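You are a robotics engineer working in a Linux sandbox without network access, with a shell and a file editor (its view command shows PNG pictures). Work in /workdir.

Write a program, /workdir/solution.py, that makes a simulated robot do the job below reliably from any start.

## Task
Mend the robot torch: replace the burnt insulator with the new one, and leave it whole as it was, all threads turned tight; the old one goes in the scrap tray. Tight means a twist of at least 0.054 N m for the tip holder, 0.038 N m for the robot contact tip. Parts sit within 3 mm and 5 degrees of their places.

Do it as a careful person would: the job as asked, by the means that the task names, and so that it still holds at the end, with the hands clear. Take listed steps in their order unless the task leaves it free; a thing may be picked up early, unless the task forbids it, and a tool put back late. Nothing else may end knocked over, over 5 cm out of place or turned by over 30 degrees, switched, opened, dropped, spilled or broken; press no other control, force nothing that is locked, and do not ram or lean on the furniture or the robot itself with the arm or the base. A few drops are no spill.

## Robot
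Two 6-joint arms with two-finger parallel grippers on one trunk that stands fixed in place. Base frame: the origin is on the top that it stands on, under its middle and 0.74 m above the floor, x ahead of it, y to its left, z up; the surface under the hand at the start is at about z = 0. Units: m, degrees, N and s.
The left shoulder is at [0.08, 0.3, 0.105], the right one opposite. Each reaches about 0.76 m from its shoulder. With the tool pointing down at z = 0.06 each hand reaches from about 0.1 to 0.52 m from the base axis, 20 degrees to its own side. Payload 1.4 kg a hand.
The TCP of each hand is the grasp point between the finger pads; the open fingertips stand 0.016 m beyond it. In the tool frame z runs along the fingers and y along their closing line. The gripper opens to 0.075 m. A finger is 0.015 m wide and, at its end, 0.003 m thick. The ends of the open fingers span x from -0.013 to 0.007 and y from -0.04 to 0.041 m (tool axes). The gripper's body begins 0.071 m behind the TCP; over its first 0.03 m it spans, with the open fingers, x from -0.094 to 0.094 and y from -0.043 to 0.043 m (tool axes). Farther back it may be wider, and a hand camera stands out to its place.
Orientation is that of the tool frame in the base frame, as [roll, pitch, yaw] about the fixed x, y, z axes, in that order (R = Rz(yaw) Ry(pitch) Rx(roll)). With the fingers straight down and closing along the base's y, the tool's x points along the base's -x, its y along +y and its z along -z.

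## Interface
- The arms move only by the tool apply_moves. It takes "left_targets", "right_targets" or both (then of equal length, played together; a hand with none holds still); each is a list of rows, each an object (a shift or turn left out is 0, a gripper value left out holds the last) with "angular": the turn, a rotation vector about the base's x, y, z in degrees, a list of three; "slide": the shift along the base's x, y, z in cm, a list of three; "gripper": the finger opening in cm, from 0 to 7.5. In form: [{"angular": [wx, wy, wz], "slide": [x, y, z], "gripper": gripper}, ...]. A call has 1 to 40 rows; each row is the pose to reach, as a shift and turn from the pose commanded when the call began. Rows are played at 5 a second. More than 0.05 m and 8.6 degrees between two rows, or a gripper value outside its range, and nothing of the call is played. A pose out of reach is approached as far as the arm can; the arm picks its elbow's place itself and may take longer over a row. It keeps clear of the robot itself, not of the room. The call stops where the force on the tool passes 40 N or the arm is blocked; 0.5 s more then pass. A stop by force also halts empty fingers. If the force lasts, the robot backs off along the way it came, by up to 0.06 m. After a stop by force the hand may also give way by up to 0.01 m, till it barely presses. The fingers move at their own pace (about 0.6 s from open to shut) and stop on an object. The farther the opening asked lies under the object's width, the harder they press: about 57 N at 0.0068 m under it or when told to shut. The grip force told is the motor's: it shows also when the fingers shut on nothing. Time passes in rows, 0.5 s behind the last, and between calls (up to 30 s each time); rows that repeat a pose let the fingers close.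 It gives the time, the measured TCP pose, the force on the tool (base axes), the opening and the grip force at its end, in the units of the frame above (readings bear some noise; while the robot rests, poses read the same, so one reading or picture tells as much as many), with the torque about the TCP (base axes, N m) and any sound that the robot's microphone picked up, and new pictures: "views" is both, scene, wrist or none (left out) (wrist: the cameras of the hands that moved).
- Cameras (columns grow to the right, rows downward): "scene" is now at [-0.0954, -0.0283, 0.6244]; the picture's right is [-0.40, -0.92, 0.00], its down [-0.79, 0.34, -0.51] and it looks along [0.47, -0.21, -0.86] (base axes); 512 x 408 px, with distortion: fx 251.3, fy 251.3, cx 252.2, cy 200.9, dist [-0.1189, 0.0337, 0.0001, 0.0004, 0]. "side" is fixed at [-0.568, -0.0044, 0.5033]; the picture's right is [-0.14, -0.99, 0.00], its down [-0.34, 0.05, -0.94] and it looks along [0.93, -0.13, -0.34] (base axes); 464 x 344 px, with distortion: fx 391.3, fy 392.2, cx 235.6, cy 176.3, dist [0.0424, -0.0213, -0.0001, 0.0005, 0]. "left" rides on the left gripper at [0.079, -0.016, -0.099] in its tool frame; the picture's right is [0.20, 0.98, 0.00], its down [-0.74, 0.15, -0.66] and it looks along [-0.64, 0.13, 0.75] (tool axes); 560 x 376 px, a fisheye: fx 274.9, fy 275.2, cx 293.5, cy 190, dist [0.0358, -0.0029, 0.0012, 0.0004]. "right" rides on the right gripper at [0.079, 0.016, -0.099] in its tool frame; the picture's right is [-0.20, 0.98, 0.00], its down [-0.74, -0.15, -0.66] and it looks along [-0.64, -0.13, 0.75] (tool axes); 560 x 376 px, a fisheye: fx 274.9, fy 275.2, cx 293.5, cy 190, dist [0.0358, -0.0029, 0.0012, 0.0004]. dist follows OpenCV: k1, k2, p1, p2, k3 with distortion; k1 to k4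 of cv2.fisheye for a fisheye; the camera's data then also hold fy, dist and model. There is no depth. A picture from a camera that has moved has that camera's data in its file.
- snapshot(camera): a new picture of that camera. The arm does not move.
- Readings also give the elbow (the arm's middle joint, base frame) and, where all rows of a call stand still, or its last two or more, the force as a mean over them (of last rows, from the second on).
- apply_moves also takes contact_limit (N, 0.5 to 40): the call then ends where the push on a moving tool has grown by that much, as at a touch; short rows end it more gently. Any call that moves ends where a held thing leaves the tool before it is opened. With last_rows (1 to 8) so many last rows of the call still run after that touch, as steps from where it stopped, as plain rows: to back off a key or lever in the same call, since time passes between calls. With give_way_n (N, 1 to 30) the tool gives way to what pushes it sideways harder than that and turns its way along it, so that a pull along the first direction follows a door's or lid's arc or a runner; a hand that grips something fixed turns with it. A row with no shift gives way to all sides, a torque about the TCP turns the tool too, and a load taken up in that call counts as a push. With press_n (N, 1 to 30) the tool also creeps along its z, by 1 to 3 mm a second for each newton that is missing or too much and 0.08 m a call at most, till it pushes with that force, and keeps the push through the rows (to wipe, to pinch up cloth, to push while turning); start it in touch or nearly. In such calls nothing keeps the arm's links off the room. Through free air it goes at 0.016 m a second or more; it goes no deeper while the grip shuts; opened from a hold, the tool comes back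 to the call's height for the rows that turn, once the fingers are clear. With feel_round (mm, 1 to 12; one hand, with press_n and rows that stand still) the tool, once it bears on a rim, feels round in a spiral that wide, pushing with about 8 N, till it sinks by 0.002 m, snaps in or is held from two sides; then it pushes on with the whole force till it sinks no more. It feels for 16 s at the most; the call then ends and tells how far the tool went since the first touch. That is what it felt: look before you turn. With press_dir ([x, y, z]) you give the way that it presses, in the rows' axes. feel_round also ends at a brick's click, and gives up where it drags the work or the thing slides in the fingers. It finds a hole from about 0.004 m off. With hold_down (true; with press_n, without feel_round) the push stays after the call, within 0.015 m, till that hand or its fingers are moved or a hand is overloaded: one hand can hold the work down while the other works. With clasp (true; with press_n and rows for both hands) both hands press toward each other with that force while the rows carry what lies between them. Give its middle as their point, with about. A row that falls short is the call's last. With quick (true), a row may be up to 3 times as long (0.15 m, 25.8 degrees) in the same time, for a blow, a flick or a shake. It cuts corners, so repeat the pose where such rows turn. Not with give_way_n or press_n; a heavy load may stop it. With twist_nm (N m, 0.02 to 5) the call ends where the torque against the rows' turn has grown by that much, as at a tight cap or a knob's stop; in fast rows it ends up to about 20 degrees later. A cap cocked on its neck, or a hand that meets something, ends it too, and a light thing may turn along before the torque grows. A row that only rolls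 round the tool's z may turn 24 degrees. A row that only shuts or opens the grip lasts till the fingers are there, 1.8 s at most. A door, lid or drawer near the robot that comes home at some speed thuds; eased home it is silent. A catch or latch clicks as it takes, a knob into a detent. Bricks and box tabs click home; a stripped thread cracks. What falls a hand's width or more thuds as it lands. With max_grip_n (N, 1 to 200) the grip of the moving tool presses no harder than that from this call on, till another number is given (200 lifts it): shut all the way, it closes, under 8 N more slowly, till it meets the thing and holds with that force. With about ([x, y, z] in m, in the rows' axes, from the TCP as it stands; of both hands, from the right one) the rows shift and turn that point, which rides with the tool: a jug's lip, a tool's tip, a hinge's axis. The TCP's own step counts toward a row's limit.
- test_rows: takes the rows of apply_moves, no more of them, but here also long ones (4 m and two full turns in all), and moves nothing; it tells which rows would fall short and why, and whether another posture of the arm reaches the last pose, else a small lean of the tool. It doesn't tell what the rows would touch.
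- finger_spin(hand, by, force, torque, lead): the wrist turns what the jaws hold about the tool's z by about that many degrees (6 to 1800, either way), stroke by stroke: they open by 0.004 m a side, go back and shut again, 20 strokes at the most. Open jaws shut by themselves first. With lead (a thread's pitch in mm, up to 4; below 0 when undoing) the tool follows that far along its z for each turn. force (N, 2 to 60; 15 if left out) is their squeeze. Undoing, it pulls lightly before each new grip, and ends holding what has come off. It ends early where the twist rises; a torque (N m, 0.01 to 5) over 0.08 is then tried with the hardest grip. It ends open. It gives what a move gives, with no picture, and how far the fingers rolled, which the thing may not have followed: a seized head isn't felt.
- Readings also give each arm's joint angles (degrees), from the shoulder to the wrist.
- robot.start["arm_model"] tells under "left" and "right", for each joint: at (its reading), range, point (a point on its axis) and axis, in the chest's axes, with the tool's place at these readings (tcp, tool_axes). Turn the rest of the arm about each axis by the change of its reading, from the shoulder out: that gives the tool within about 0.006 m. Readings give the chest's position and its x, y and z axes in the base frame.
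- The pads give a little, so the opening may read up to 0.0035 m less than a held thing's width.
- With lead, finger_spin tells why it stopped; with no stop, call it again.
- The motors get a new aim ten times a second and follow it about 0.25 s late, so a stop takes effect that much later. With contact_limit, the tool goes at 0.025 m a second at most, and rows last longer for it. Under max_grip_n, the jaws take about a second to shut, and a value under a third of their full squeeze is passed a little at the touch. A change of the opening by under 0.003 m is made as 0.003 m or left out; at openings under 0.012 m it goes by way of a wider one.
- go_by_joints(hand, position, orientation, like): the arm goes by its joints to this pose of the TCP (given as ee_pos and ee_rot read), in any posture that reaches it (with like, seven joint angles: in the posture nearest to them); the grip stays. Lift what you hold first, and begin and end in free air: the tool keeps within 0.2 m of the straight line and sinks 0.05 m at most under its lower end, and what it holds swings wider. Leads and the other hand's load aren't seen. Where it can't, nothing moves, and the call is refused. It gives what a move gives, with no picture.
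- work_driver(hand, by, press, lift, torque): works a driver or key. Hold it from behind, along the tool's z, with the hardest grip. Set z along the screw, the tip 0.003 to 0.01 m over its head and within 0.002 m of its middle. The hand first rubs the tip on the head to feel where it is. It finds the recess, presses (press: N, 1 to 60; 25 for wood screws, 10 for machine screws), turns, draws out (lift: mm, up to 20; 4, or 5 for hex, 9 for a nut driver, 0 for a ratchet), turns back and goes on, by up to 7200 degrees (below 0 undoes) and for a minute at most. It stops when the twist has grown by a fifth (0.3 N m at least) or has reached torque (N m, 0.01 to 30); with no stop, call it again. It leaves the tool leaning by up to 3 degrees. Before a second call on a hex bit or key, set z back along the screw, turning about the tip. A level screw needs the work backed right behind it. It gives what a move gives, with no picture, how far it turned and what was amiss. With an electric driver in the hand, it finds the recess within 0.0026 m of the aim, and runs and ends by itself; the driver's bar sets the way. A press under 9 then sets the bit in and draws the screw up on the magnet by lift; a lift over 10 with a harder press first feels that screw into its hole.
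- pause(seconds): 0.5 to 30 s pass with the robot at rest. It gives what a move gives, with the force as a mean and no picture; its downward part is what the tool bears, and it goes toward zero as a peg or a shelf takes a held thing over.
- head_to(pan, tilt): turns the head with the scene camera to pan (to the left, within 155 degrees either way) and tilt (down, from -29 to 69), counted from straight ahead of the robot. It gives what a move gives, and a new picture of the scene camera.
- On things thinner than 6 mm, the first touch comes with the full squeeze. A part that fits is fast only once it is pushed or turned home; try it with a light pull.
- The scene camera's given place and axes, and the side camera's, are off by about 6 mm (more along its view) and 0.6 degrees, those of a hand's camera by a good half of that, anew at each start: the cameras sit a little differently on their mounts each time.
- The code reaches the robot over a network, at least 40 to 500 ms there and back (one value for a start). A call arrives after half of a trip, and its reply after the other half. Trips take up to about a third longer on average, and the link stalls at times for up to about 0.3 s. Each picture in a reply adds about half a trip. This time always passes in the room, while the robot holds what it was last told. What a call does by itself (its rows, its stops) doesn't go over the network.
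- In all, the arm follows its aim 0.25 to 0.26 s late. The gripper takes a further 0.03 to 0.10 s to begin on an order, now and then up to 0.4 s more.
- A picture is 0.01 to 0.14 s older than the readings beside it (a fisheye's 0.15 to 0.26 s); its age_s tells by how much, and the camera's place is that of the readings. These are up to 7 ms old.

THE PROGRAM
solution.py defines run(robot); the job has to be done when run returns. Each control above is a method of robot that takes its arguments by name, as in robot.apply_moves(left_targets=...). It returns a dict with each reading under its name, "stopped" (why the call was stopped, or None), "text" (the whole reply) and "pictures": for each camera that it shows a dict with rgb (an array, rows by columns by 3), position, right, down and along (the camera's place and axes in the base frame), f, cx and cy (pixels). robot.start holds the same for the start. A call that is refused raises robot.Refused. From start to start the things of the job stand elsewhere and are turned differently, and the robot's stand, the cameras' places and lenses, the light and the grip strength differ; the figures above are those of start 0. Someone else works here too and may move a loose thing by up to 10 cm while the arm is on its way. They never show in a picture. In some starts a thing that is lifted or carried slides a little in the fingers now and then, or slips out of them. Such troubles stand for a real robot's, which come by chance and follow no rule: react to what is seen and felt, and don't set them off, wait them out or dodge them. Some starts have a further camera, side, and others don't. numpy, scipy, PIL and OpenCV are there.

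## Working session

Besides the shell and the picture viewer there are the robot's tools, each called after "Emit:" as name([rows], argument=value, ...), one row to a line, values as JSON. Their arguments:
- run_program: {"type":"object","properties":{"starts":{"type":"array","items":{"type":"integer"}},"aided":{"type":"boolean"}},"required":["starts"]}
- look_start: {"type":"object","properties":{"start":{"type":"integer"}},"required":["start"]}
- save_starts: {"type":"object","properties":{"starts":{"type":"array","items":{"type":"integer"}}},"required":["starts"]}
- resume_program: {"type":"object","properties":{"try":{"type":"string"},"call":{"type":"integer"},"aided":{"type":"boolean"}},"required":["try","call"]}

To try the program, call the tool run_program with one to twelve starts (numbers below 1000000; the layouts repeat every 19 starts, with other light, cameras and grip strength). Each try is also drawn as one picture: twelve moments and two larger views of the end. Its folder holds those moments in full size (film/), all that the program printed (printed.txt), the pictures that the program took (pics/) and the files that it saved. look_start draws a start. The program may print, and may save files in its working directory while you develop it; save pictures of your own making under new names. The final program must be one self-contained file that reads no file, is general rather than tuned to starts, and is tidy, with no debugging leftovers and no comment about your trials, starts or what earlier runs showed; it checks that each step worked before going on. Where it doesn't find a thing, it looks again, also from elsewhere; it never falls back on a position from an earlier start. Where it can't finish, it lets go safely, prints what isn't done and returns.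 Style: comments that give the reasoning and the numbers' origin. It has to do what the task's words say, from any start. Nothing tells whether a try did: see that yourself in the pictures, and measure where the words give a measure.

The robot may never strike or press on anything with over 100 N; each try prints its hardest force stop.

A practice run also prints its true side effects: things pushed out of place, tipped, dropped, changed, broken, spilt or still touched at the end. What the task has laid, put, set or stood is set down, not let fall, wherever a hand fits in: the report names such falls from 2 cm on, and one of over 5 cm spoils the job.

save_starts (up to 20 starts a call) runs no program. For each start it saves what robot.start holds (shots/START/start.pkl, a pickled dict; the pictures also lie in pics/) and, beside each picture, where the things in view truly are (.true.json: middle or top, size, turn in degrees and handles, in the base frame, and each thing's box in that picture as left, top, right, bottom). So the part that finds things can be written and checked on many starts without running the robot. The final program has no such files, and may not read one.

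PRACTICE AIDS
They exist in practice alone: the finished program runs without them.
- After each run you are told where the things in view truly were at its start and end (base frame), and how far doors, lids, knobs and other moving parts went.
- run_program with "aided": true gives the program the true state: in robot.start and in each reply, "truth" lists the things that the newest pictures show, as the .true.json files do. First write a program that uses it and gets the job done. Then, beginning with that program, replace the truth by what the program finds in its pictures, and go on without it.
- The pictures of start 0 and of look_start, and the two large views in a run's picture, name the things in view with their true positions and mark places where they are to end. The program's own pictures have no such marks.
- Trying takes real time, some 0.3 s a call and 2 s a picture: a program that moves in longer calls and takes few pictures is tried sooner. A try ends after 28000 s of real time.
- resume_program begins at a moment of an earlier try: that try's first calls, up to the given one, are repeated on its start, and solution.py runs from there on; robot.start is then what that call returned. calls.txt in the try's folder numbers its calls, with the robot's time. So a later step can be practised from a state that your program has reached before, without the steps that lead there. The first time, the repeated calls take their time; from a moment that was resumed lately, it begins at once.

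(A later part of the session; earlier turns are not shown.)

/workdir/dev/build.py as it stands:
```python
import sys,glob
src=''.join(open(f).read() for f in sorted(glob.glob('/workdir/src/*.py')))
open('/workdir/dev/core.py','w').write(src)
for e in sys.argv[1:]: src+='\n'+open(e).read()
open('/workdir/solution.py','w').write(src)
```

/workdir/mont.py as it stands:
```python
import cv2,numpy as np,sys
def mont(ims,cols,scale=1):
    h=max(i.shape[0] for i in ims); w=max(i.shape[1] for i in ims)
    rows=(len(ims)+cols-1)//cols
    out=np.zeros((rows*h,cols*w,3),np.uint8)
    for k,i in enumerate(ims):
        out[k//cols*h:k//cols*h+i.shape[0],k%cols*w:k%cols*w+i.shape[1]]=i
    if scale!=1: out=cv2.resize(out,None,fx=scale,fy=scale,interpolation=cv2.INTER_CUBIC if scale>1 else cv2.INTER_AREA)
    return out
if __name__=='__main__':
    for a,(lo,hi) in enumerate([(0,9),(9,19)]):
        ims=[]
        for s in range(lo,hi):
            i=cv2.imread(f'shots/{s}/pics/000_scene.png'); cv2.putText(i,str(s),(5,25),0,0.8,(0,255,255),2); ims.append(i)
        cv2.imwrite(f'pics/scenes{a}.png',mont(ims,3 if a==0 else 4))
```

View /workdir/pics/a.png

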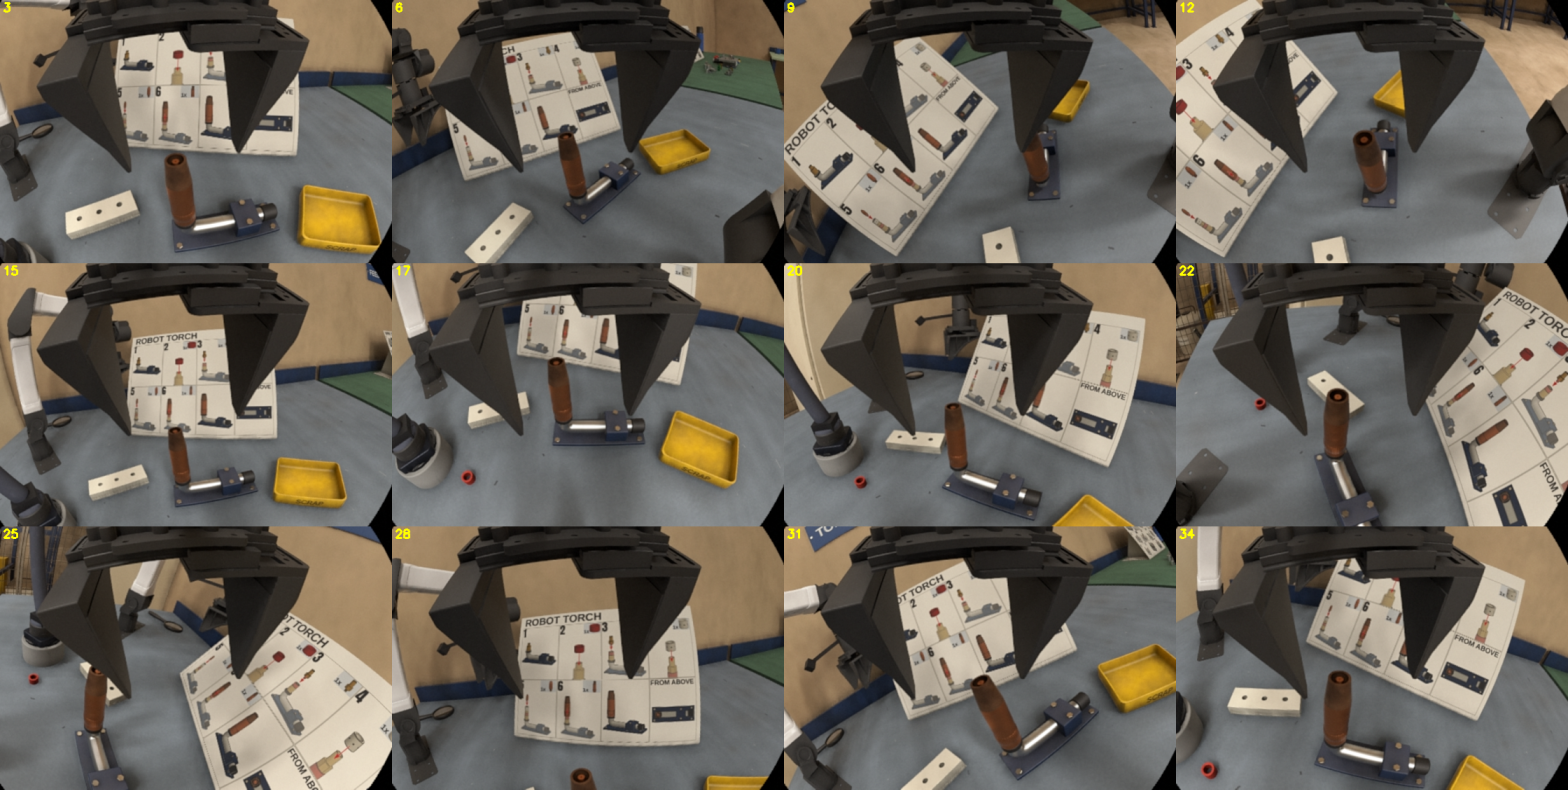

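View /workdir/pics/b.png

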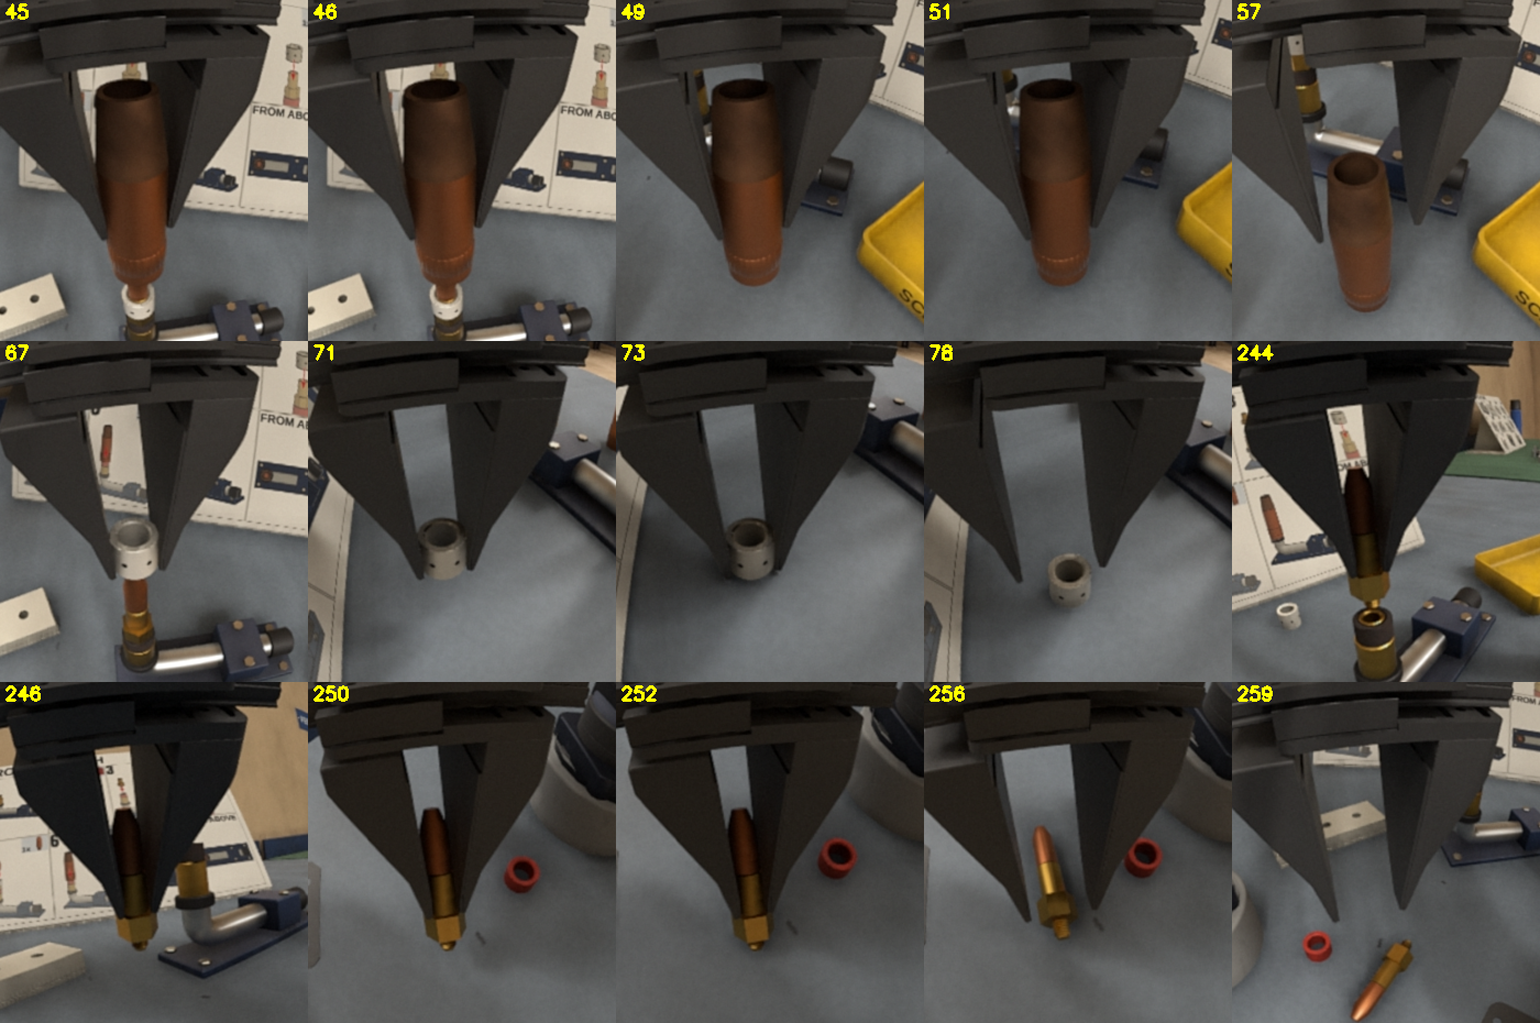

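```bash
cd /workdir && echo "DEV['last']=3" > dev/e13.py && python3 dev/build.py dev/x.py dev/e13.py && python3 - <<'E'
import glob,cv2,numpy as np,os
from mont import mont
ims=[]
for n in (135,137,148,151,152,153,154,156,158,160,161,163,164,167,168,170,171,173,174):
    f=glob.glob(f'runs/041_start352336/pics/{n:03d}_*.png')[0]; im=cv2.imread(f)
    if 'scene' not in f: im=np.ascontiguousarray(im[::-1,::-1])
    cv2.putText(im,str(n),(4,26),0,0.9,(0,255,255),2); ims.append(im)
cv2.imwrite('pics/a.png',mont(ims,5,0.62))
E
cat src/e_room.py | sed -n 1,190p
```

```text
# ---------------------------------------------------------------- the things

class Part:
    """A round part of the torch. Lengths are given in mm, from pictures of the parts, and kept in m.

    `band` is the stretch of it that has its colour, `seat` the height of its foot on the whole torch,
    `mouth` that of the edge that it must pass on its way there and `over` the top of what it goes onto.
    The fingertips hold it `pinch` above its foot, where it is `across` wide, with `squeeze` newtons;
    when it lies, they take it at one of `lying_pinches`, and its axis rises by `slope`. Let go within
    `steady` degrees of upright, it comes to stand (a little over half the angle at which it tips).
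    """

    def __init__(self, name, colour, shape, squeeze, steady, slope=0.0, **lengths):
        self.name, self.colour, self.shape = name, colour, shape
        self.squeeze, self.steady, self.slope = squeeze, steady, slope
        for key, length in lengths.items():
            setattr(self, key, np.multiply(length, MM))
        self.waist = self.lying_pinches[0]  # the point of its axis that lies half its width above the table

    def lying(self, foot, axis):
        """Foot and axis when it lies on the table, at this place and in this direction."""
        axis = unit(heading(bearing(axis)) + self.slope * UP)
        return at_height(foot, self.across / 2 - axis[2] * self.waist), axis

    def levelled(self, foot, axis):
        """A fit tells a lying part's slope to about 3 degrees; near the slope on a table, that is the better guess."""
        new = self.lying(foot, axis)[1] if abs(axis[2] - self.slope) < 0.1 else axis
        return foot + (axis - new) * self.waist, new


def ring_shape(height):
    return Shape([(0, 10, height, 10)], [(height, 10, Shape.TOP), (height, 6.5, Shape.BORE), (0, 10, Shape.BOTTOM)])


INSULATOR = dict(radius=10, height=12, band=(1, 11), seat=70, mouth=82, over=82, pinch=3, lying_pinches=[6], across=20)
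BURNT = Part("burnt insulator", "dark", ring_shape(12), 25, 35, **INSULATOR)
FRESH = Part("new insulator", "red", ring_shape(12), 25, 35, **INSULATOR)
DIFFUSER = Part("diffuser", "white", ring_shape(18), 25, 28,
                radius=10, height=18, band=(1, 17), seat=94, mouth=134, over=140, pinch=4, lying_pinches=[9], across=20)
NOZZLE = Part("nozzle", "copper",
              Shape([(1, 13.35, 6, 13.35), (11, 14, 20, 14), (25, 13.35, 62, 13.35), (66, 13.35, 94, 10.2)],
                    [(94, 10.2, Shape.TOP), (0, 13.35, Shape.BOTTOM)]), 50, 9,
              radius=14, height=94, band=(8, 80), seat=48, mouth=112, over=140,
              pinch=35, lying_pinches=[58, 38], across=26.7)
# The tip stays in its holder: 9 mm of thread, a hexagon 17 across and 12 high, a neck, and the tip from 40 up.
# It is carried by the neck, where it can slide a long way before it leaves the fingers, and stood in the diffuser.
HOLDER = Part("tip holder", "copper",
              Shape([(24, 6.1, 38, 6.1), (41, 6, 59, 6), (61, 5.7, 67, 3.4)],
                    [(67, 3.4, Shape.TOP), (40, 6.05, Shape.SEAM), (9, 9.1, Shape.BOTTOM)]), 45, 7, -0.06,
              radius=10, height=67, band=(42, 64), seat=73, mouth=82, over=82,
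              pinch=25, lying_pinches=[52, 15], across=12.2)
HEXAGON = 17 * MM
TRAY_AREA, TRAY_FLOOR = 0.011, 0.004


def colours(view):
    """Masks of a picture's colours, judged against the grey table top so that the light drops out."""
    if not hasattr(view, "colours"):
        rgb = cv2.GaussianBlur(view.rgb.astype(np.float32), (0, 0), 0.8) + 1
        h, w = rgb.shape[:2]
        grid = np.dstack(np.meshgrid(np.arange(w), np.arange(h)))
        free = view.shows(grid, 0) & ~view.hidden
        level = np.log(rgb)
        tint = level[..., [0, 2]] - level[..., 1:2]
        spots = view.on_plane(grid[::4, ::4], 0.0)
        table = (free & (np.abs(tint).max(2) < 0.16) & (rgb[..., 1] > 45))[::4, ::4]
        table &= np.linalg.norm(spots - [0.25, 0.0, 0.0], axis=2) < 0.55
        grey = np.median(level[::4, ::4][table], 0) if table.sum() > 20 else np.log([110.0] * 3)
        r, g, b = np.moveaxis(level - grey, 2, 0)
        hue, rich, light = np.degrees(np.arctan2(g - b, r - g)), np.hypot(r - g, g - b), np.exp(g)
        # Measured hues: insulator 11, nozzle and tip 42 to 46, brass 70, tray 78; their richness is 0.65 and more.
        masks = {"red": (np.abs(hue) < 26) & (rich > 0.5) & (r > -1.2),
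                 "copper": (hue > 28) & (hue < 57) & (rich > 0.52) & (r > -1.2),
                 "yellow": (hue > 68) & (hue < 95) & (rich > 0.9) & (r > -0.4),
                 "washed yellow": (hue > 60) & (hue < 100) & (rich > 0.4) & (r > -0.4),  # with a sheen on it
                 "white": (light > 1.15 * cv2.blur(light, (41, 41))) & (light > 0.7) & (rich < 0.35),
                 "pale": (light > 0.62) & (rich < 0.35),
                 "dark": (light < 0.55) & (rich < 0.5) & (r > g),
                 "shade": (light < 0.58) & (rich < 0.3),
                 "table": (rich < 0.11) & (light > 0.58) & (light < 1.45)}
        view.colours = {name: mask & free for name, mask in masks.items()}
        view.colours["seen"] = free
    return view.colours


def looked_up(view, mask, points):
    """The mask's value at the pixels of points; False outside the picture."""
    pixels = view.pixels(points)
    inside = view.shows(pixels, 1) & ((points - view.p) @ view.R[:, 2] > 0.5 * np.linalg.norm(points - view.p, axis=-1))
    u, v = np.moveaxis(np.where(inside[..., None], np.round(pixels), 0).astype(int), -1, 0)
    return mask[v, u] & inside


def blobs(view, colour, z, area):
    """Patches of a colour with about this area (m2), lying on the table or in the tray: their places at height z.

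    The best come first. The ground round them tells the real parts from those printed on the leaflet.
    """
    masks = colours(view)
    _, _, stats, middles = cv2.connectedComponentsWithStats(masks[colour].astype(np.uint8))
    around = np.array([heading(a) * (np.sqrt(area) + r) for a in range(0, 360, 15) for r in (0.01, 0.025, 0.04)])
    found = []
    for pixels, middle in zip(stats[1:, cv2.CC_STAT_AREA], middles[1:]):
        point = view.on_plane(middle, z)
        size = pixels * (norm(point - view.p) / view.focal[0]) ** 2 / area
        if 0.15 < size < 3 and norm(point[:2]) < 0.8:
            ring = at_height(point, 0.0) + around
            ground = masks["table"] | (masks["yellow"] & (colour != "yellow"))
            bare = looked_up(view, ground, ring).sum() / (looked_up(view, masks["seen"], ring).sum() + 5)
            if bare > 0.2:
                found.append((min(size, 1 / size) * min(bare, 0.5), point))
    return [point for _, point in sorted(found, key=lambda f: -f[0])]


def square_of_shifts(half, step):
    line = np.arange(-half, half + step / 2, step)
    return np.array([(x, y, 0.0) for x in line for y in line])


def part_blobs(view, part, z):
    """Where a part may have the middle of its colour, if that is at height z."""
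    return blobs(view, part.colour, z, 2 * part.radius * max(np.ptp(part.band) * 0.8, 2 * part.radius))


def coloured(view, part, foot, axis=UP):
    """The share of the part's visible middle that has its colour, for one foot or for rows of them."""
    toward = unit(np.cross(axis, np.cross(view.p - np.atleast_2d(foot).mean(0), axis)))
    line = np.linspace(*part.band, 9)[:, None] * axis
    points = foot[..., None, :] + np.vstack([line + turn(axis * a) @ toward * part.across * 0.35 for a in (-30, 30)])
    masks = colours(view)
    colour = "pale" if part.colour == "white" else part.colour  # white is grey in the hand's shadow
    return looked_up(view, masks[colour], points).sum(-1) / (looked_up(view, masks["seen"], points).sum(-1) + 1)


def best_place(view, part, foot, shifts, axis=UP):
    """(score, foot) of the shifted place where outline and colour agree best with the picture."""
    score = search_shape([view], part.shape, foot, shifts, axis) + 0.5 * coloured(view, part, foot + shifts, axis)
    return score.max(), foot + shifts[score.argmax()]


def refit(views, part, foot, axis, shift, tilt=0.01):
    """fit_shape for a part; where the colour is wrong, none of the outline counts."""
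    foot, axis, share = fit_shape(views, part.shape, foot, axis, part.pinch, shift, tilt)
    return foot, axis, share * (np.mean([coloured(view, part, foot, axis) for view in views]) > 0.3)


def sight(views, part, foot, half):
    """The foot of a part that stands upright within `half` of there, at that height; None if it doesn't."""
    shifts = square_of_shifts(half, max(0.7 * MM, half / 20))
    foot = foot + shifts[search_shape(views, part.shape, foot, shifts).argmax()]
    foot, _, share = refit(views, part, foot, UP, (3, 3, 0.6))
    return foot if share > 0.5 else None


def find_pose(views, part, point, floor):
    """(foot, axis, share of the outline found) of a part whose colour shows at this point in the last view.

    It may stand on the level `floor`, lie on the table in any direction, or lean on something.
    The other views tell how far it is from the camera.
    """
    view, shifts = views[-1], square_of_shifts(0.012 + part.height / 10, 1.3 * MM)

    def guess(axis):
        low_end = part.height * (axis[2] < 0)
        z = axis[2] * (part.band.mean() - low_end) + (floor if axis is UP else part.across / 2 * norm(axis[:2]))
        foot = view.on_plane(view.pixels(point), z) - axis * part.band.mean()
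        return *best_place(view, part, foot, shifts, axis), axis

    def fitted(_, foot, axis):
        nearer = np.arange(-12, 30)[:, None] * MM * unit(view.p - foot - axis * part.band.mean())
        foot = foot + nearer[search_shape(views, part.shape, foot, nearer, axis).argmax()]
        return refit(views, part, foot, axis, (3, 3, 3), 0.01 if axis is UP else 5)

    best = fitted(*guess(UP))
    for rises in ((0,), (-30, -15, 15, 30, 50)):
        if best[2] < 0.72:
            # Steps that move the part's ends by about 2 mm.
            guesses = [guess(turn(heading(a - 90) * rise) @ heading(a))
                       for a in np.arange(0, 360, min(15, 0.3 / part.height)) for rise in rises]
            fits = [fitted(*g) for g in sorted(guesses, key=lambda g: -g[0])[:4 + 2 * len(rises)]]
            # The more poses are tried, the better the best of them fits by chance.
            best = max([best] + [fit for fit in fits if fit[2] > best[2] + 0.02 * len(rises)], key=lambda fit: fit[2])
    return best


def in_tray(view, point):
    """Whether the picture shows the tray's yellow all round a point."""
    circle = point + np.array([0.022 * heading(a) for a in range(0, 360, 20)])
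```

Emit:
run_program(starts=[190127,352336], aided=true)

```text
start 190127: the program ran to its end; ended at 133 s after 61 calls; force stops 0; side effects: none; picture: runs/042_start190127/film.png
truly, at the start (base frame, m): new insulator middle [0.057, -0.077, 0.006], turned 28.0 degrees; long gas nozzle middle [0.228, -0.111, 0.095], turned -45.0 degrees; scrap top [0.352, -0.304, 0.004], turned -77.0 degrees; scrap tray middle [0.352, -0.304, 0.013], turned -77.0 degrees; magnifying glass middle [0.133, 0.501, 0.009], turned -20.0 degrees; leaflet middle [0.477, 0.03, 0.133], turned -64.0 degrees; parts block middle [0.165, 0.014, 0.009], turned -24.0 degrees
truly, at the end (base frame, m): new insulator middle [0.057, -0.077, 0.006], turned 28.0 degrees; gas diffuser middle [0.328, -0.021, 0.009], turned 14.0 degrees; tip holder middle [0.228, -0.111, 0.093], turned -45.0 degrees; robot contact tip middle [0.228, -0.111, 0.123], turned -45.0 degrees; long gas nozzle middle [0.226, -0.245, 0.047], turned -15.0 degrees; burnt insulator middle [0.228, -0.111, 0.076], turned -45.0 degrees; scrap top [0.352, -0.304, 0.004], turned -77.0 degrees; leaflet middle [0.477, 0.03, 0.133], turned -64.0 degrees; parts block middle [0.165, 0.014, 0.009], turned -24.0 degrees; magnifying glass middle [0.133, 0.501, 0.009], turned -20.0 degrees; scrap tray middle [0.352, -0.304, 0.013], turned -77.0 degrees
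The torch is mended.

start 352336: the program ran to its end; ended at 118 s after 61 calls; force stops 0; side effects: none; picture: runs/042_start352336/film.png
truly, at the start (base frame, m): new insulator middle [0.179, -0.199, 0.006], turned -111.0 degrees; long gas nozzle middle [0.299, -0.182, 0.095], turned -45.0 degrees; scrap top [0.372, -0.351, 0.004], turned -22.0 degrees; scrap tray middle [0.372, -0.351, 0.013], turned -22.0 degrees; magnifying glass middle [0.204, 0.43, 0.009], turned -20.0 degrees; parts block middle [0.179, 0.026, 0.009], turned -72.0 degrees; leaflet middle [0.558, -0.009, 0.133], turned -56.0 degrees
truly, at the end (base frame, m): new insulator middle [0.179, -0.199, 0.006], turned -111.0 degrees; gas diffuser middle [0.271, -0.049, 0.009], turned -22.0 degrees; tip holder middle [0.299, -0.182, 0.093], turned -45.0 degrees; robot contact tip middle [0.299, -0.182, 0.123], turned -45.0 degrees; long gas nozzle middle [0.421, -0.117, 0.047], turned 0.0 degrees; burnt insulator middle [0.299, -0.182, 0.076], turned -45.0 degrees; scrap top [0.372, -0.351, 0.004], turned -22.0 degrees; magnifying glass middle [0.204, 0.43, 0.009], turned -20.0 degrees; parts block middle [0.179, 0.026, 0.009], turned -72.0 degrees; leaflet middle [0.558, -0.009, 0.133], turned -56.0 degrees; scrap tray middle [0.372, -0.351, 0.013], turned -22.0 degrees
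The torch is mended.
```

View /workdir/pics/a.png

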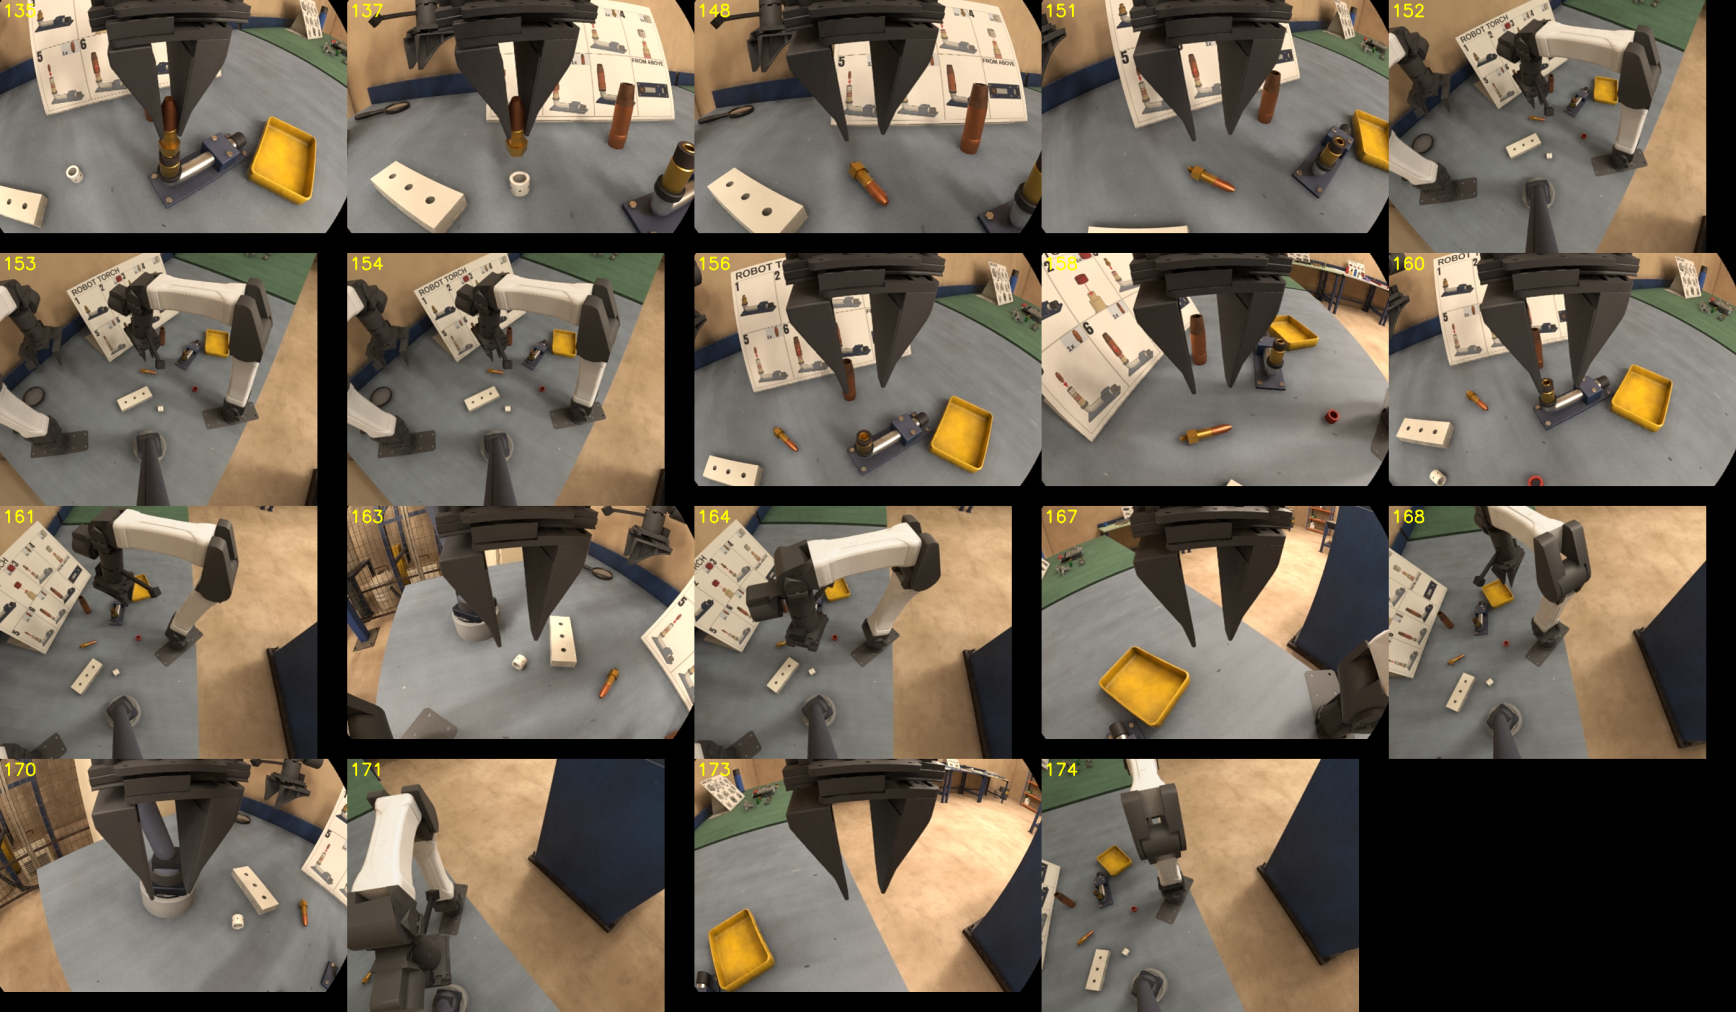

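```bash
cd /workdir && cut -c1-230 runs/042_start190127/log.txt; cut -c1-230 runs/042_start352336/log.txt; cat runs/042_start190127/sights.txt; grep -h offset runs/039_*/log.txt | cut -c1-200; cat src/d_shape.py | sed -n 1,127p
```

```text
0 find the torch (call 0, real 0s)
  [27|52s] offset [-0.    0.86 -0.6   2.3  -2.74 -2.27] mount [-6.61 -2.85  1.94 -0.28 -0.01  0.3 ] torch [ 232.28 -114.89    0.  ] [0.228, -0.111, 0.095] cloud 195
1 take off the nozzle (call 27, real 63s)
  [30|63s] grip nozzle w=26.4 lean 10.0 tilt 0 yaw -0 at [ 232.06 -114.71   48.  ]
    ![31] t=66.2 ['heard: pop']
  [34|72s] hold nozzle d=[-0.53  0.04 -0.91] a=[-0.12 -0.68] s=0.92 *[0.231, -0.111, 0.192] y-45.0 t1
  [36|78s] hold nozzle d=[-0.88  0.04 -0.66] a=[-0.19 -0.3 ] s=0.92 *[0.224, -0.245, 0.082] y-15.0 t1
  [38|82s] hold nozzle d=[-0.77  0.04 -0.7 ] a=[-0.1 -0.4] s=0.91 *[0.226, -0.245, 0.052] y-15.0 t1
  [40|86s] let go at [ 231.91 -250.58    0.  ] r=0.17
2 take off the diffuser (call 42, real 106s)
  [47|101s] grip diffuser w=19.1 lean 5.9 tilt 0 yaw 0 at [ 232.41 -114.99   94.  ]
  [50|106s] hold diffuser d=[-1.26  0.04 -0.26] a=[-0.09 -1.77] s=0.91 *[0.23, -0.111, 0.158] y-43.0 t0
  [52|113s] hold diffuser d=[-1.32 -0.09 -0.15] a=[ 0.38 -1.32] s=0.79 *[0.329, -0.019, 0.049] y14.0 t0
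  [54|117s] hold diffuser d=[-1.28 -0.07 -0.28] a=[ 0.4  -1.45] s=0.74 *[0.328, -0.02, 0.017] y15.0 t0
  [57|123s] let go at [332.43 -23.57   0.  ] r=0.39
>>> The torch is mended.
end real 152s cpu 6s mem 256MB
0 find the torch (call 0, real 0s)
  [27|45s] offset [ 0.    0.99 -0.32  2.16  0.91  3.72] mount [-2.06  2.55  2.64 -0.29 -0.09 -0.13] torch [ 304.5  -189.52    0.  ] [0.299, -0.182, 0.095] cloud 147
1 take off the nozzle (call 27, real 56s)
  [30|56s] grip nozzle w=26.0 lean 10.2 tilt 0 yaw -0 at [ 304.51 -189.54   48.  ]
    ![31] t=58.7 ['heard: pop']
  [34|64s] hold nozzle d=[-0.01  0.03 -0.91] a=[ 0.04 -1.06] s=0.85 *[0.301, -0.183, 0.192] y-45.0 t0
  [36|70s] hold nozzle d=[-0.2   0.04 -0.79] a=[ 0.01 -0.81] s=0.93 *[0.42, -0.118, 0.079] y0.0 t0
  [38|73s] hold nozzle d=[-0.23  0.02 -0.76] a=[ 0.03 -0.73] s=0.93 *[0.421, -0.118, 0.05] y0.0 t0
  [40|76s] let go at [ 427.31 -126.8     0.  ] r=0.40
2 take off the diffuser (call 42, real 99s)
  [48|91s] grip diffuser w=18.7 lean 6.0 tilt 0 yaw -0 at [ 304.47 -189.45   94.  ]
  [51|97s] hold diffuser d=[-0.66 -0.12  0.16] a=[-0.14 -2.19] s=0.75 *[0.299, -0.182, 0.155] y-46.0 t0
  [53|102s] hold diffuser d=[-0.59 -0.08 -0.06] a=[ 0.29 -2.29] s=0.80 *[0.268, -0.047, 0.044] y-21.0 t0
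  [55|106s] hold diffuser d=[-0.63 -0.09  0.03] a=[ 0.29 -2.16] s=0.86 *[0.271, -0.049, 0.015] y-22.0 t0
  [57|109s] let go at [276.  -54.4   0. ] r=0.33
>>> The torch is mended.
end real 141s cpu 6s mem 255MB
0 survey nozzle 0.77
1 check_standing nozzle 0.91
2 check_standing diffuser 0.90
  [27|44s] offset [ 0.    1.11 -0.36  2.06 -2.82 -2.17] mount [ 0.01  1.38  0.73 -0.07  0.14 -0.38] torch [ 231.73 -106.13    0.  ] None cloud 164
  [27|40s] offset [-0.    0.87 -0.73  1.99  0.84  1.26] mount [-3.84  1.96  2.87  0.25 -0.34 -0.12] torch [ 290.36 -181.31    0.  ] None cloud 173
  [27|42s] offset [-0.    0.7  -0.38 -0.35 -2.43 -1.21] mount [-1.66  0.58  2.8   0.29 -0.01 -0.12] torch [389.47 265.77   0.  ] None cloud 175
  [27|48s] offset [ 0.    0.48 -0.28 -0.3  -0.88 -2.62] mount [-0.55  0.33 -0.01  0.07 -0.09  0.32] torch [380.34 267.47   0.  ] None cloud 178
  [27|40s] offset [-0.    0.9  -0.28  2.1  -0.09 -1.4 ] mount [-3.3   3.49  0.68 -0.11 -0.33  0.06] torch [302.27 200.54   0.  ] None cloud 140
  [27|48s] offset [-0.    0.17 -0.59  1.67 -1.01 -4.1 ] mount [-3.29 -3.99 -0.83 -0.23 -0.48 -0.25] torch [ 297.12 -171.65    0.  ] None cloud 173
  [27|49s] offset [-0.    0.91 -0.43  2.11  0.01 -0.94] mount [ 3.2  -5.15 -3.69  0.02 -0.14  0.09] torch [ 291.5  -185.34    0.  ] None cloud 119
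  [27|54s] offset [ 0.    0.57 -0.76  1.58  0.31 -3.11] mount [ 1.86  2.91 -2.11 -0.16 -0.18 -0.02] torch [ 303.43 -182.88    0.  ] None cloud 212
  [27|47s] offset [ 0.    0.   -0.95  0.4  -1.98  0.44] mount [-2.51 -3.2   0.68 -0.27 -0.32  0.25] torch [386.02 276.56   0.  ] None cloud 165
  [27|53s] offset [ 0.    0.25 -0.63  4.46  0.7   1.98] mount [-0.14  3.76 -0.79 -0.36 -0.37 -0.05] torch [380.99 266.95   0.  ] None cloud 142
  [27|41s] offset [-0.    0.31 -0.35 -1.47 -0.39 -3.79] mount [-2.7   2.25  4.24  0.06 -0.16 -0.23] torch [ 337.95 -221.13    0.  ] None cloud 186
  [27|44s] offset [ 0.    0.52 -0.15  2.24 -0.96  3.1 ] mount [ 1.27  2.41 -3.84  0.35 -0.08  0.29] torch [ 297.1  -183.45    0.  ] None cloud 116


# ---------------------------------------------------------------- round parts in pictures

class Shape:
    """A round part's edges, in mm from its foot: flanks (z0, r0, z1, r1) and rims (z, r, kind).

    Of a top or bottom rim the arc on the part's outline counts, of a seam the near arc, and of a
    bore the whole circle at the end that faces the eye, unless that is seen almost edge on.
    """

    TOP, BOTTOM, SEAM, BORE = range(4)

    def __init__(self, flanks=(), rims=()):
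        self.flanks = np.zeros((0, 3))  # height, radius, slope
        for z0, r0, z1, r1 in flanks:
            f = np.linspace(0, 1, int((z1 - z0) / 2) + 3)[1:-1, None]
            slope = (r1 - r0) / (z1 - z0)
            self.flanks = np.vstack([self.flanks, [z0 * MM, r0 * MM, slope] + f * [z1 - z0, r1 - r0, 0] * MM])
        self.rims = np.array([(z * MM, r * MM, np.radians(a), kind) for z, r, kind in rims
                              for a in (range(0, 360, 15) if kind == self.BORE else range(-70, 71, 14))])

    def edges(self, eye, foot, axis):
        """Points on the edges as seen from `eye`, and the edges' directions there."""
        height = (eye - foot) @ axis
        toward = eye - foot - height * axis
        x = unit(toward)
        y = np.cross(axis, x)
        z, r, slope = np.tile(self.flanks, (2, 1)).T
        # A flank's outline is where its normal stands square to the line of sight.
        graze = np.arccos(np.clip((r - slope * (z - height)) / max(norm(toward), 1e-6), -1, 1))
        edge_on = np.abs(height - self.rims[:, 0] / 2) < 0.4 * norm(toward)
        rim_z, rim_r, rim_angle, kind = self.rims[~(edge_on & (self.rims[:, 3] == self.BORE))].T
        far = kind == np.where(height > rim_z, self.TOP, self.BOTTOM)
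        rim_z = np.where((kind == self.BORE) & (height < rim_z / 2), 0.0, rim_z)
        angle = np.r_[graze * np.repeat([-1, 1], len(self.flanks)), rim_angle + np.pi * far][:, None]
        out, around = np.cos(angle) * x + np.sin(angle) * y, np.cos(angle) * y - np.sin(angle) * x
        points = foot + np.r_[z, rim_z][:, None] * axis + np.r_[r, rim_r][:, None] * out
        return points, np.vstack([axis + slope[:, None] * out[:len(z)], around[len(z):]])

    def outline(self, view, foot, axis):
        """Points on the edges, their pixels, and the edges' normals in the picture."""
        points, along = self.edges(view.p, foot, axis)
        pixels = view.pixels(points)
        along = unit(view.pixels(points + 1e-4 * along) - pixels)
        return points, pixels, np.c_[along[:, 1], -along[:, 0]]


def tones(view):
    """The picture as lightness and two colour differences, scaled so that exposure matters little."""
    if not hasattr(view, "tones"):
        rgb = cv2.GaussianBlur(view.rgb.astype(np.float32), (0, 0), 0.6)
        r, g, b = np.moveaxis(rgb / np.percentile(rgb[::4, ::4].mean(2), 75), 2, 0)
        view.tones = np.dstack([(r + g + b) / 3, r - g, 0.7 * ((r + g) / 2 - b)]).astype(np.float32)
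    return view.tones


def gradients(view):
    if not hasattr(view, "gradients"):
        soft = cv2.GaussianBlur(tones(view), (0, 0), 1.0)
        view.gradients = cv2.Sobel(soft, cv2.CV_32F, 1, 0) / 8, cv2.Sobel(soft, cv2.CV_32F, 0, 1) / 8
    return view.gradients


def unhidden(view, pixels):
    """Which pixels lie in the picture and clear of the hand."""
    u, v = np.clip(np.round(pixels), 0, np.array(view.rgb.shape[1::-1]) - 1).astype(int).T
    return view.shows(pixels) & ~view.hidden[v, u].T


def find_edges(view, pixels, normals, reach):
    """The strongest edge within `reach` of each pixel, along its normal: offsets and strengths."""
    offsets = np.arange(-reach - 2, reach + 2.01, 0.25)
    along = np.c_[-normals[:, 1], normals[:, 0]]
    line = pixels[:, None] + offsets[:, None] * normals[:, None]
    profile = sum(sample(tones(view), line + k * along[:, None]) for k in (-1, 0, 1)) / 3
    rise = np.linalg.norm(4 * gaussian_filter1d(profile, 2, axis=1, order=1), axis=2)[:, 8:-8]
    shift, strength = peak(rise, offsets[8:-8])
    return shift, np.where(np.abs(shift) < reach - 0.2, strength, 0.0)


def search_shape(views, shape, foot, shifts, axis=UP):
    """How well the pictures' edges agree with the shape at each of the shifted places."""
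    total, count = np.zeros(len(shifts)), np.zeros(len(shifts))
    for view in views:
        gx, gy = gradients(view)
        points, _, normals = shape.outline(view, foot, axis)
        nx, ny = normals.T[:, :, None]
        pixels = view.pixels(points + shifts[:, None])
        seen = unhidden(view, pixels)
        u, v = np.moveaxis(np.where(seen[..., None], np.round(pixels), 0).astype(int), 2, 0)
        across = np.linalg.norm(gx[v, u] * nx + gy[v, u] * ny, axis=2)
        lengthwise = np.linalg.norm(gy[v, u] * nx - gx[v, u] * ny, axis=2)
        total += (np.clip(across - lengthwise, -0.02, 0.05) * seen).sum(1)
        count += seen.sum(1)
    return total / (count + 20) / 0.05


def fit_shape(views, shape, foot, axis, pivot, shift, tilt):
    """Fit a shape to the pictures' edges, from a pose that is known to about `shift` and `tilt`.

    `shift` is in mm along x, y and z, at the height `pivot` on the axis; `tilt` is in degrees.
    Returns foot, axis, and the share of the visible outline that was found on an edge.
    """
    spread, x = np.array([*shift, tilt, tilt, tilt], float), np.zeros(6)

    def placed():
        new = turn(x[3:]) @ axis
        return foot + x[:3] * MM + (axis - new) * pivot, new

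    for reach in (4, 3, 2, 2, 1.5):
        H, g, found, shown = np.diag(spread ** -2), -x / spread ** 2, 0, 0
        for view in views:
            points, pixels, normals = shape.outline(view, *placed())
            offset, strength = find_edges(view, pixels, normals, reach)
            arms = points - foot - x[:3] * MM - axis * pivot
            J = slopes(lambda y: view.pixels(points + y[:3] * MM + np.cross(np.radians(y[3:]), arms)),
                       np.zeros(6), 1e-3)[1]
            J = np.einsum("nd,ndk->nk", normals, J)
            seen = unhidden(view, pixels)
            # Neighbouring samples err alike, so each counts as good to a pixel rather than to a third of one.
            weight = seen * np.clip(strength / 0.05 - 0.3, 0, 1) / (1 + (offset / (reach / 3)) ** 2)
            H += J.T @ (J * weight[:, None])
            g += J.T @ (offset * weight)
            found, shown = found + (seen & (strength > 0.02) & (np.abs(offset) < 1)).sum(), shown + seen.sum()
        x += np.linalg.solve(H, g)
    return *placed(), found / (shown + 5)
```

```bash
cd /workdir && cat runs/041_start190127/pics/003_right.json; echo; cat runs/041_start190127/pics/000_right.json; echo; ls runs/041_start190127 runs/042_start190127; head -30 runs/041_start190127/calls.txt | tr '\n' ';'; ls shots | tr '\n' ' '; sed -n 190,304p src/e_room.py
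```

```text
{"position": [0.1261, -0.2031, 0.2551], "right": [-0.5899, 0.8043, 0.0713], "down": [0.428, 0.2367, 0.8721], "along": [0.6846, 0.545, -0.484], "f": 274.9, "cx": 293.5, "cy": 190.0, "fy": 275.2, "dist": [0.0358, -0.0029, 0.0012, 0.0004], "model": "fisheye", "age_s": 0.199}
{"position": [0.319, -0.2786, 0.2249], "right": [0.2056, 0.9787, 0.0046], "down": [0.7486, -0.1603, 0.6435], "along": [0.6304, -0.1287, -0.7655], "f": 274.9, "cx": 293.5, "cy": 190.0, "fy": 275.2, "dist": [0.0358, -0.0029, 0.0012, 0.0004], "model": "fisheye", "age_s": 0.207}
runs/041_start190127:
calls.txt
film
film.png
pics
printed.txt
solution.py

runs/042_start190127:
1.ck
2.ck
all.views
calls.txt
film
film.png
log.txt
pics
printed.txt
send.pkl
sights.txt
solution.py
1 2.2 s apply_moves;2 4.9 s apply_moves;3 6.1 s apply_moves;4 9.1 s apply_moves;5 10.3 s apply_moves;6 13.3 s apply_moves;7 14.4 s apply_moves;8 15.1 s snapshot;9 17.2 s apply_moves;10 18.4 s apply_moves;11 22.1 s apply_moves;12 23.2 s apply_moves;13 25.9 s apply_moves;14 27.0 s apply_moves;15 29.9 s apply_moves;16 31.1 s apply_moves;17 34.2 s apply_moves;18 35.3 s apply_moves;19 37.4 s apply_moves;20 38.4 s apply_moves;21 39.0 s snapshot;22 42.9 s apply_moves;23 44.0 s apply_moves;24 46.3 s apply_moves;25 47.4 s apply_moves;26 51.0 s apply_moves;27 52.1 s apply_moves;28 60.6 s apply_moves;29 62.8 s apply_moves;30 64.3 s apply_moves;0 1 10 11 12 13 14 15 16 17 18 19 2 20 21 22 23 24 25 26 27 28 29 3 30 31 32 33 34 35 36 37 38 4 5 6 7 8 9     circle = point + np.array([0.022 * heading(a) for a in range(0, 360, 20)])
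    seen = looked_up(view, colours(view)["seen"] & ~view.carried, circle)
    return looked_up(view, colours(view)["washed yellow"], circle)[seen].sum() > 0.7 * seen.sum()


def intersect(sightings, z):
    """The foot that best suits (view, foot) pairs and a height known to 0.7 mm.

    The first joint's play shifts each view by about 0.8 mm. The last view is that of the arm as
    it stands, so it counts most.
    """
    H = np.outer(UP, UP) / 0.7 ** 2
    g = H @ UP * z
    for k, (view, foot) in enumerate(sightings):
        ray = unit(foot - view.p)
        across = (np.eye(3) - np.outer(ray, ray)) / (0.25 if k == len(sightings) - 1 else 0.8) ** 2
        H, g = H + across, g + across @ foot
    return np.linalg.solve(H, g)


def silhouette(view, feet, axis, radius, height):
    """A mask of a cylinder in a picture, or of the hull of several."""
    out = unit(np.cross(axis, [0.3, 0.9, 0.1]))
    circle = turn(np.arange(0, 360, 30.0)[:, None] * axis) @ out * radius
    points = np.vstack([foot + axis * z + circle for foot in np.atleast_2d(feet) for z in (0, height)])
    mask = np.zeros(view.rgb.shape[:2], np.uint8)
    if ((points - view.p) @ view.R[:, 2]).min() > 0.01:
        cv2.fillConvexPoly(mask, cv2.convexHull(np.round(view.pixels(points)).astype(np.int32)), 1)
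    return mask > 0


def beside(points, feet):
    """Each point's level distance from the nearest of one or more feet."""
    return np.min([np.linalg.norm((points - foot)[..., :2], axis=-1) for foot in np.atleast_2d(feet)], 0)


class Room:
    """What the hand must keep clear of: upright posts, points on tall things, and a map of the bare table."""

    CELL = 4 * MM
    CORNER = np.array([-0.2, -0.8])
    LOW = 0.027  # whatever covers the table is taken to be as high as the tray,
    CLAMP, CLAMP_REACH = 0.05, 0.125  # but near the torch as high as its clamp

    def __init__(self):
        self.cells = np.dstack([*np.meshgrid(np.arange(260.0), np.arange(400.0), indexing="ij"), np.zeros((260, 400))])
        self.cells[..., :2] = self.CORNER + self.cells[..., :2] * self.CELL
        self.bare = np.zeros((260, 400), bool)
        self.posts = {}  # name: (foot, radius, top); a lying part has a row of feet
        self.cloud = None
        self.to_low = self.to_clamp = np.zeros((260, 400))

    def add_points(self, points):
        """Keep the calibration's points that lie on something tall, such as the leaflet. Lone ones are mismatches."""
        points = points[(points[:, 2] > 0.06) & (beside(points, self.posts["torch"][0]) > 0.07)]
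        if len(points) > 2:
            points = points[cKDTree(points).query(points, 3)[0][:, 2] < 0.03]
        self.cloud = cKDTree(points) if len(points) else None

    def add_views(self, views, found=None):
        """Where these pictures show the table steeply enough, it is bare if one of them says so.

        What hides behind a post stays as it was known, except round the post of a part just `found`,
        which earlier pictures will have put on the map as clutter.
        """
        if found is not None:
            self.bare |= beside(self.cells, self.posts[found][0]) < found.radius + 0.012
        seen, bare = np.zeros_like(self.bare), np.zeros_like(self.bare)
        for view in views:
            masks = colours(view)
            grain = np.ones((7, 7) if view.fisheye else (5, 5), np.uint8)
            # Thin grey strips are the torch's steel, not the table.
            table = cv2.morphologyEx(masks["table"].astype(np.uint8), cv2.MORPH_OPEN, grain) > 0
            behind = ~masks["seen"] | view.carried
            for feet, radius, top in self.posts.values():
                behind |= silhouette(view, feet * [1, 1, 0], UP, radius + 4 * MM, top + 4 * MM) & ~table
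            # Shadows can't be told from dark things, so they leave the map as it is.
            behind = cv2.dilate((behind | masks["shade"]).astype(np.uint8), grain) > 0
            steep = beside(self.cells, view.p) < 2 * view.p[2]
            seen |= steep & looked_up(view, ~behind, self.cells)
            # The tray's floor is where its yellow shows at both the floor's and the rim's height, 8 mm from its walls.
            inside = np.all([looked_up(view, masks["yellow"], self.cells + z * UP) for z in (0, self.LOW)], 0)
            bare |= steep & (looked_up(view, table, self.cells) | binary_erosion(inside, np.ones((5, 5))))
        covered = cv2.morphologyEx((seen & ~bare).astype(np.uint8), cv2.MORPH_OPEN, np.ones((2, 2), np.uint8)) > 0
        self.bare = np.where(seen | bare, ~covered, self.bare)
        near = beside(self.cells, self.posts["torch"][0]) < self.CLAMP_REACH
        self.to_low = distance_transform_edt(self.bare) * self.CELL
        self.to_clamp = distance_transform_edt(self.bare | ~near) * self.CELL

    def on_map(self, values, points):
        return sample(values, ((points[..., :2] - self.CORNER) / self.CELL)[..., ::-1])

    def gaps(self, points, ignore=()):
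        """Each point's distance from the nearest thing; 0 inside it."""
        above = lambda top: np.maximum(points[..., 2] - top, 0)
        gap = np.minimum(np.hypot(self.on_map(self.to_low, points), above(self.LOW)),
                         np.hypot(self.on_map(self.to_clamp, points), above(self.CLAMP)))
        for name, (feet, radius, top) in self.posts.items():
            if name not in ignore:
                gap = np.minimum(gap, np.hypot(np.maximum(beside(points, feet) - radius, 0), above(top)))
        if self.cloud is not None:
            gap = np.minimum(gap, np.maximum(self.cloud.query(points, distance_upper_bound=0.1)[0] - 0.02, 0))
        return gap


def hand_points(opening):
    """Points all over the hand, in its frame: fingers that widen to their rail, the body and the camera's bracket."""
    points = []
    for z in (16, 8, 0, -10, -20, -30, -42, -54):
        back, thick = np.interp(z, (-54, -38, 16), (-92, -56, -7)), np.interp(z, (-54, -12, 16), (25, 8, 3))
        points += [(x, side * (opening / MM / 2 + y), z) for x in np.linspace(back, 7, int((7 - back) / 15) + 2)
                   for side in (-1, 1) for y in (0, thick)]
    points += [(x, y, -66) for x in np.linspace(-94, 94, 13) for y in np.linspace(-52, 52, 8)]
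    points += [(x, y, z) for x in (-94, -45, 0, 50, 105) for y in (-52, -17, 17, 52) for z in (-95, -130)]
    return np.array(points) * MM
```

Emit:
save_starts(starts=[190127,352336])

```text
shots/190127: start.pkl, pics/000_scene.true.json, pics/000_right.true.json, pics/000_left.true.json, pics/000_side.true.json
shots/352336: start.pkl, pics/000_scene.true.json, pics/000_right.true.json, pics/000_left.true.json, pics/000_side.true.json
```

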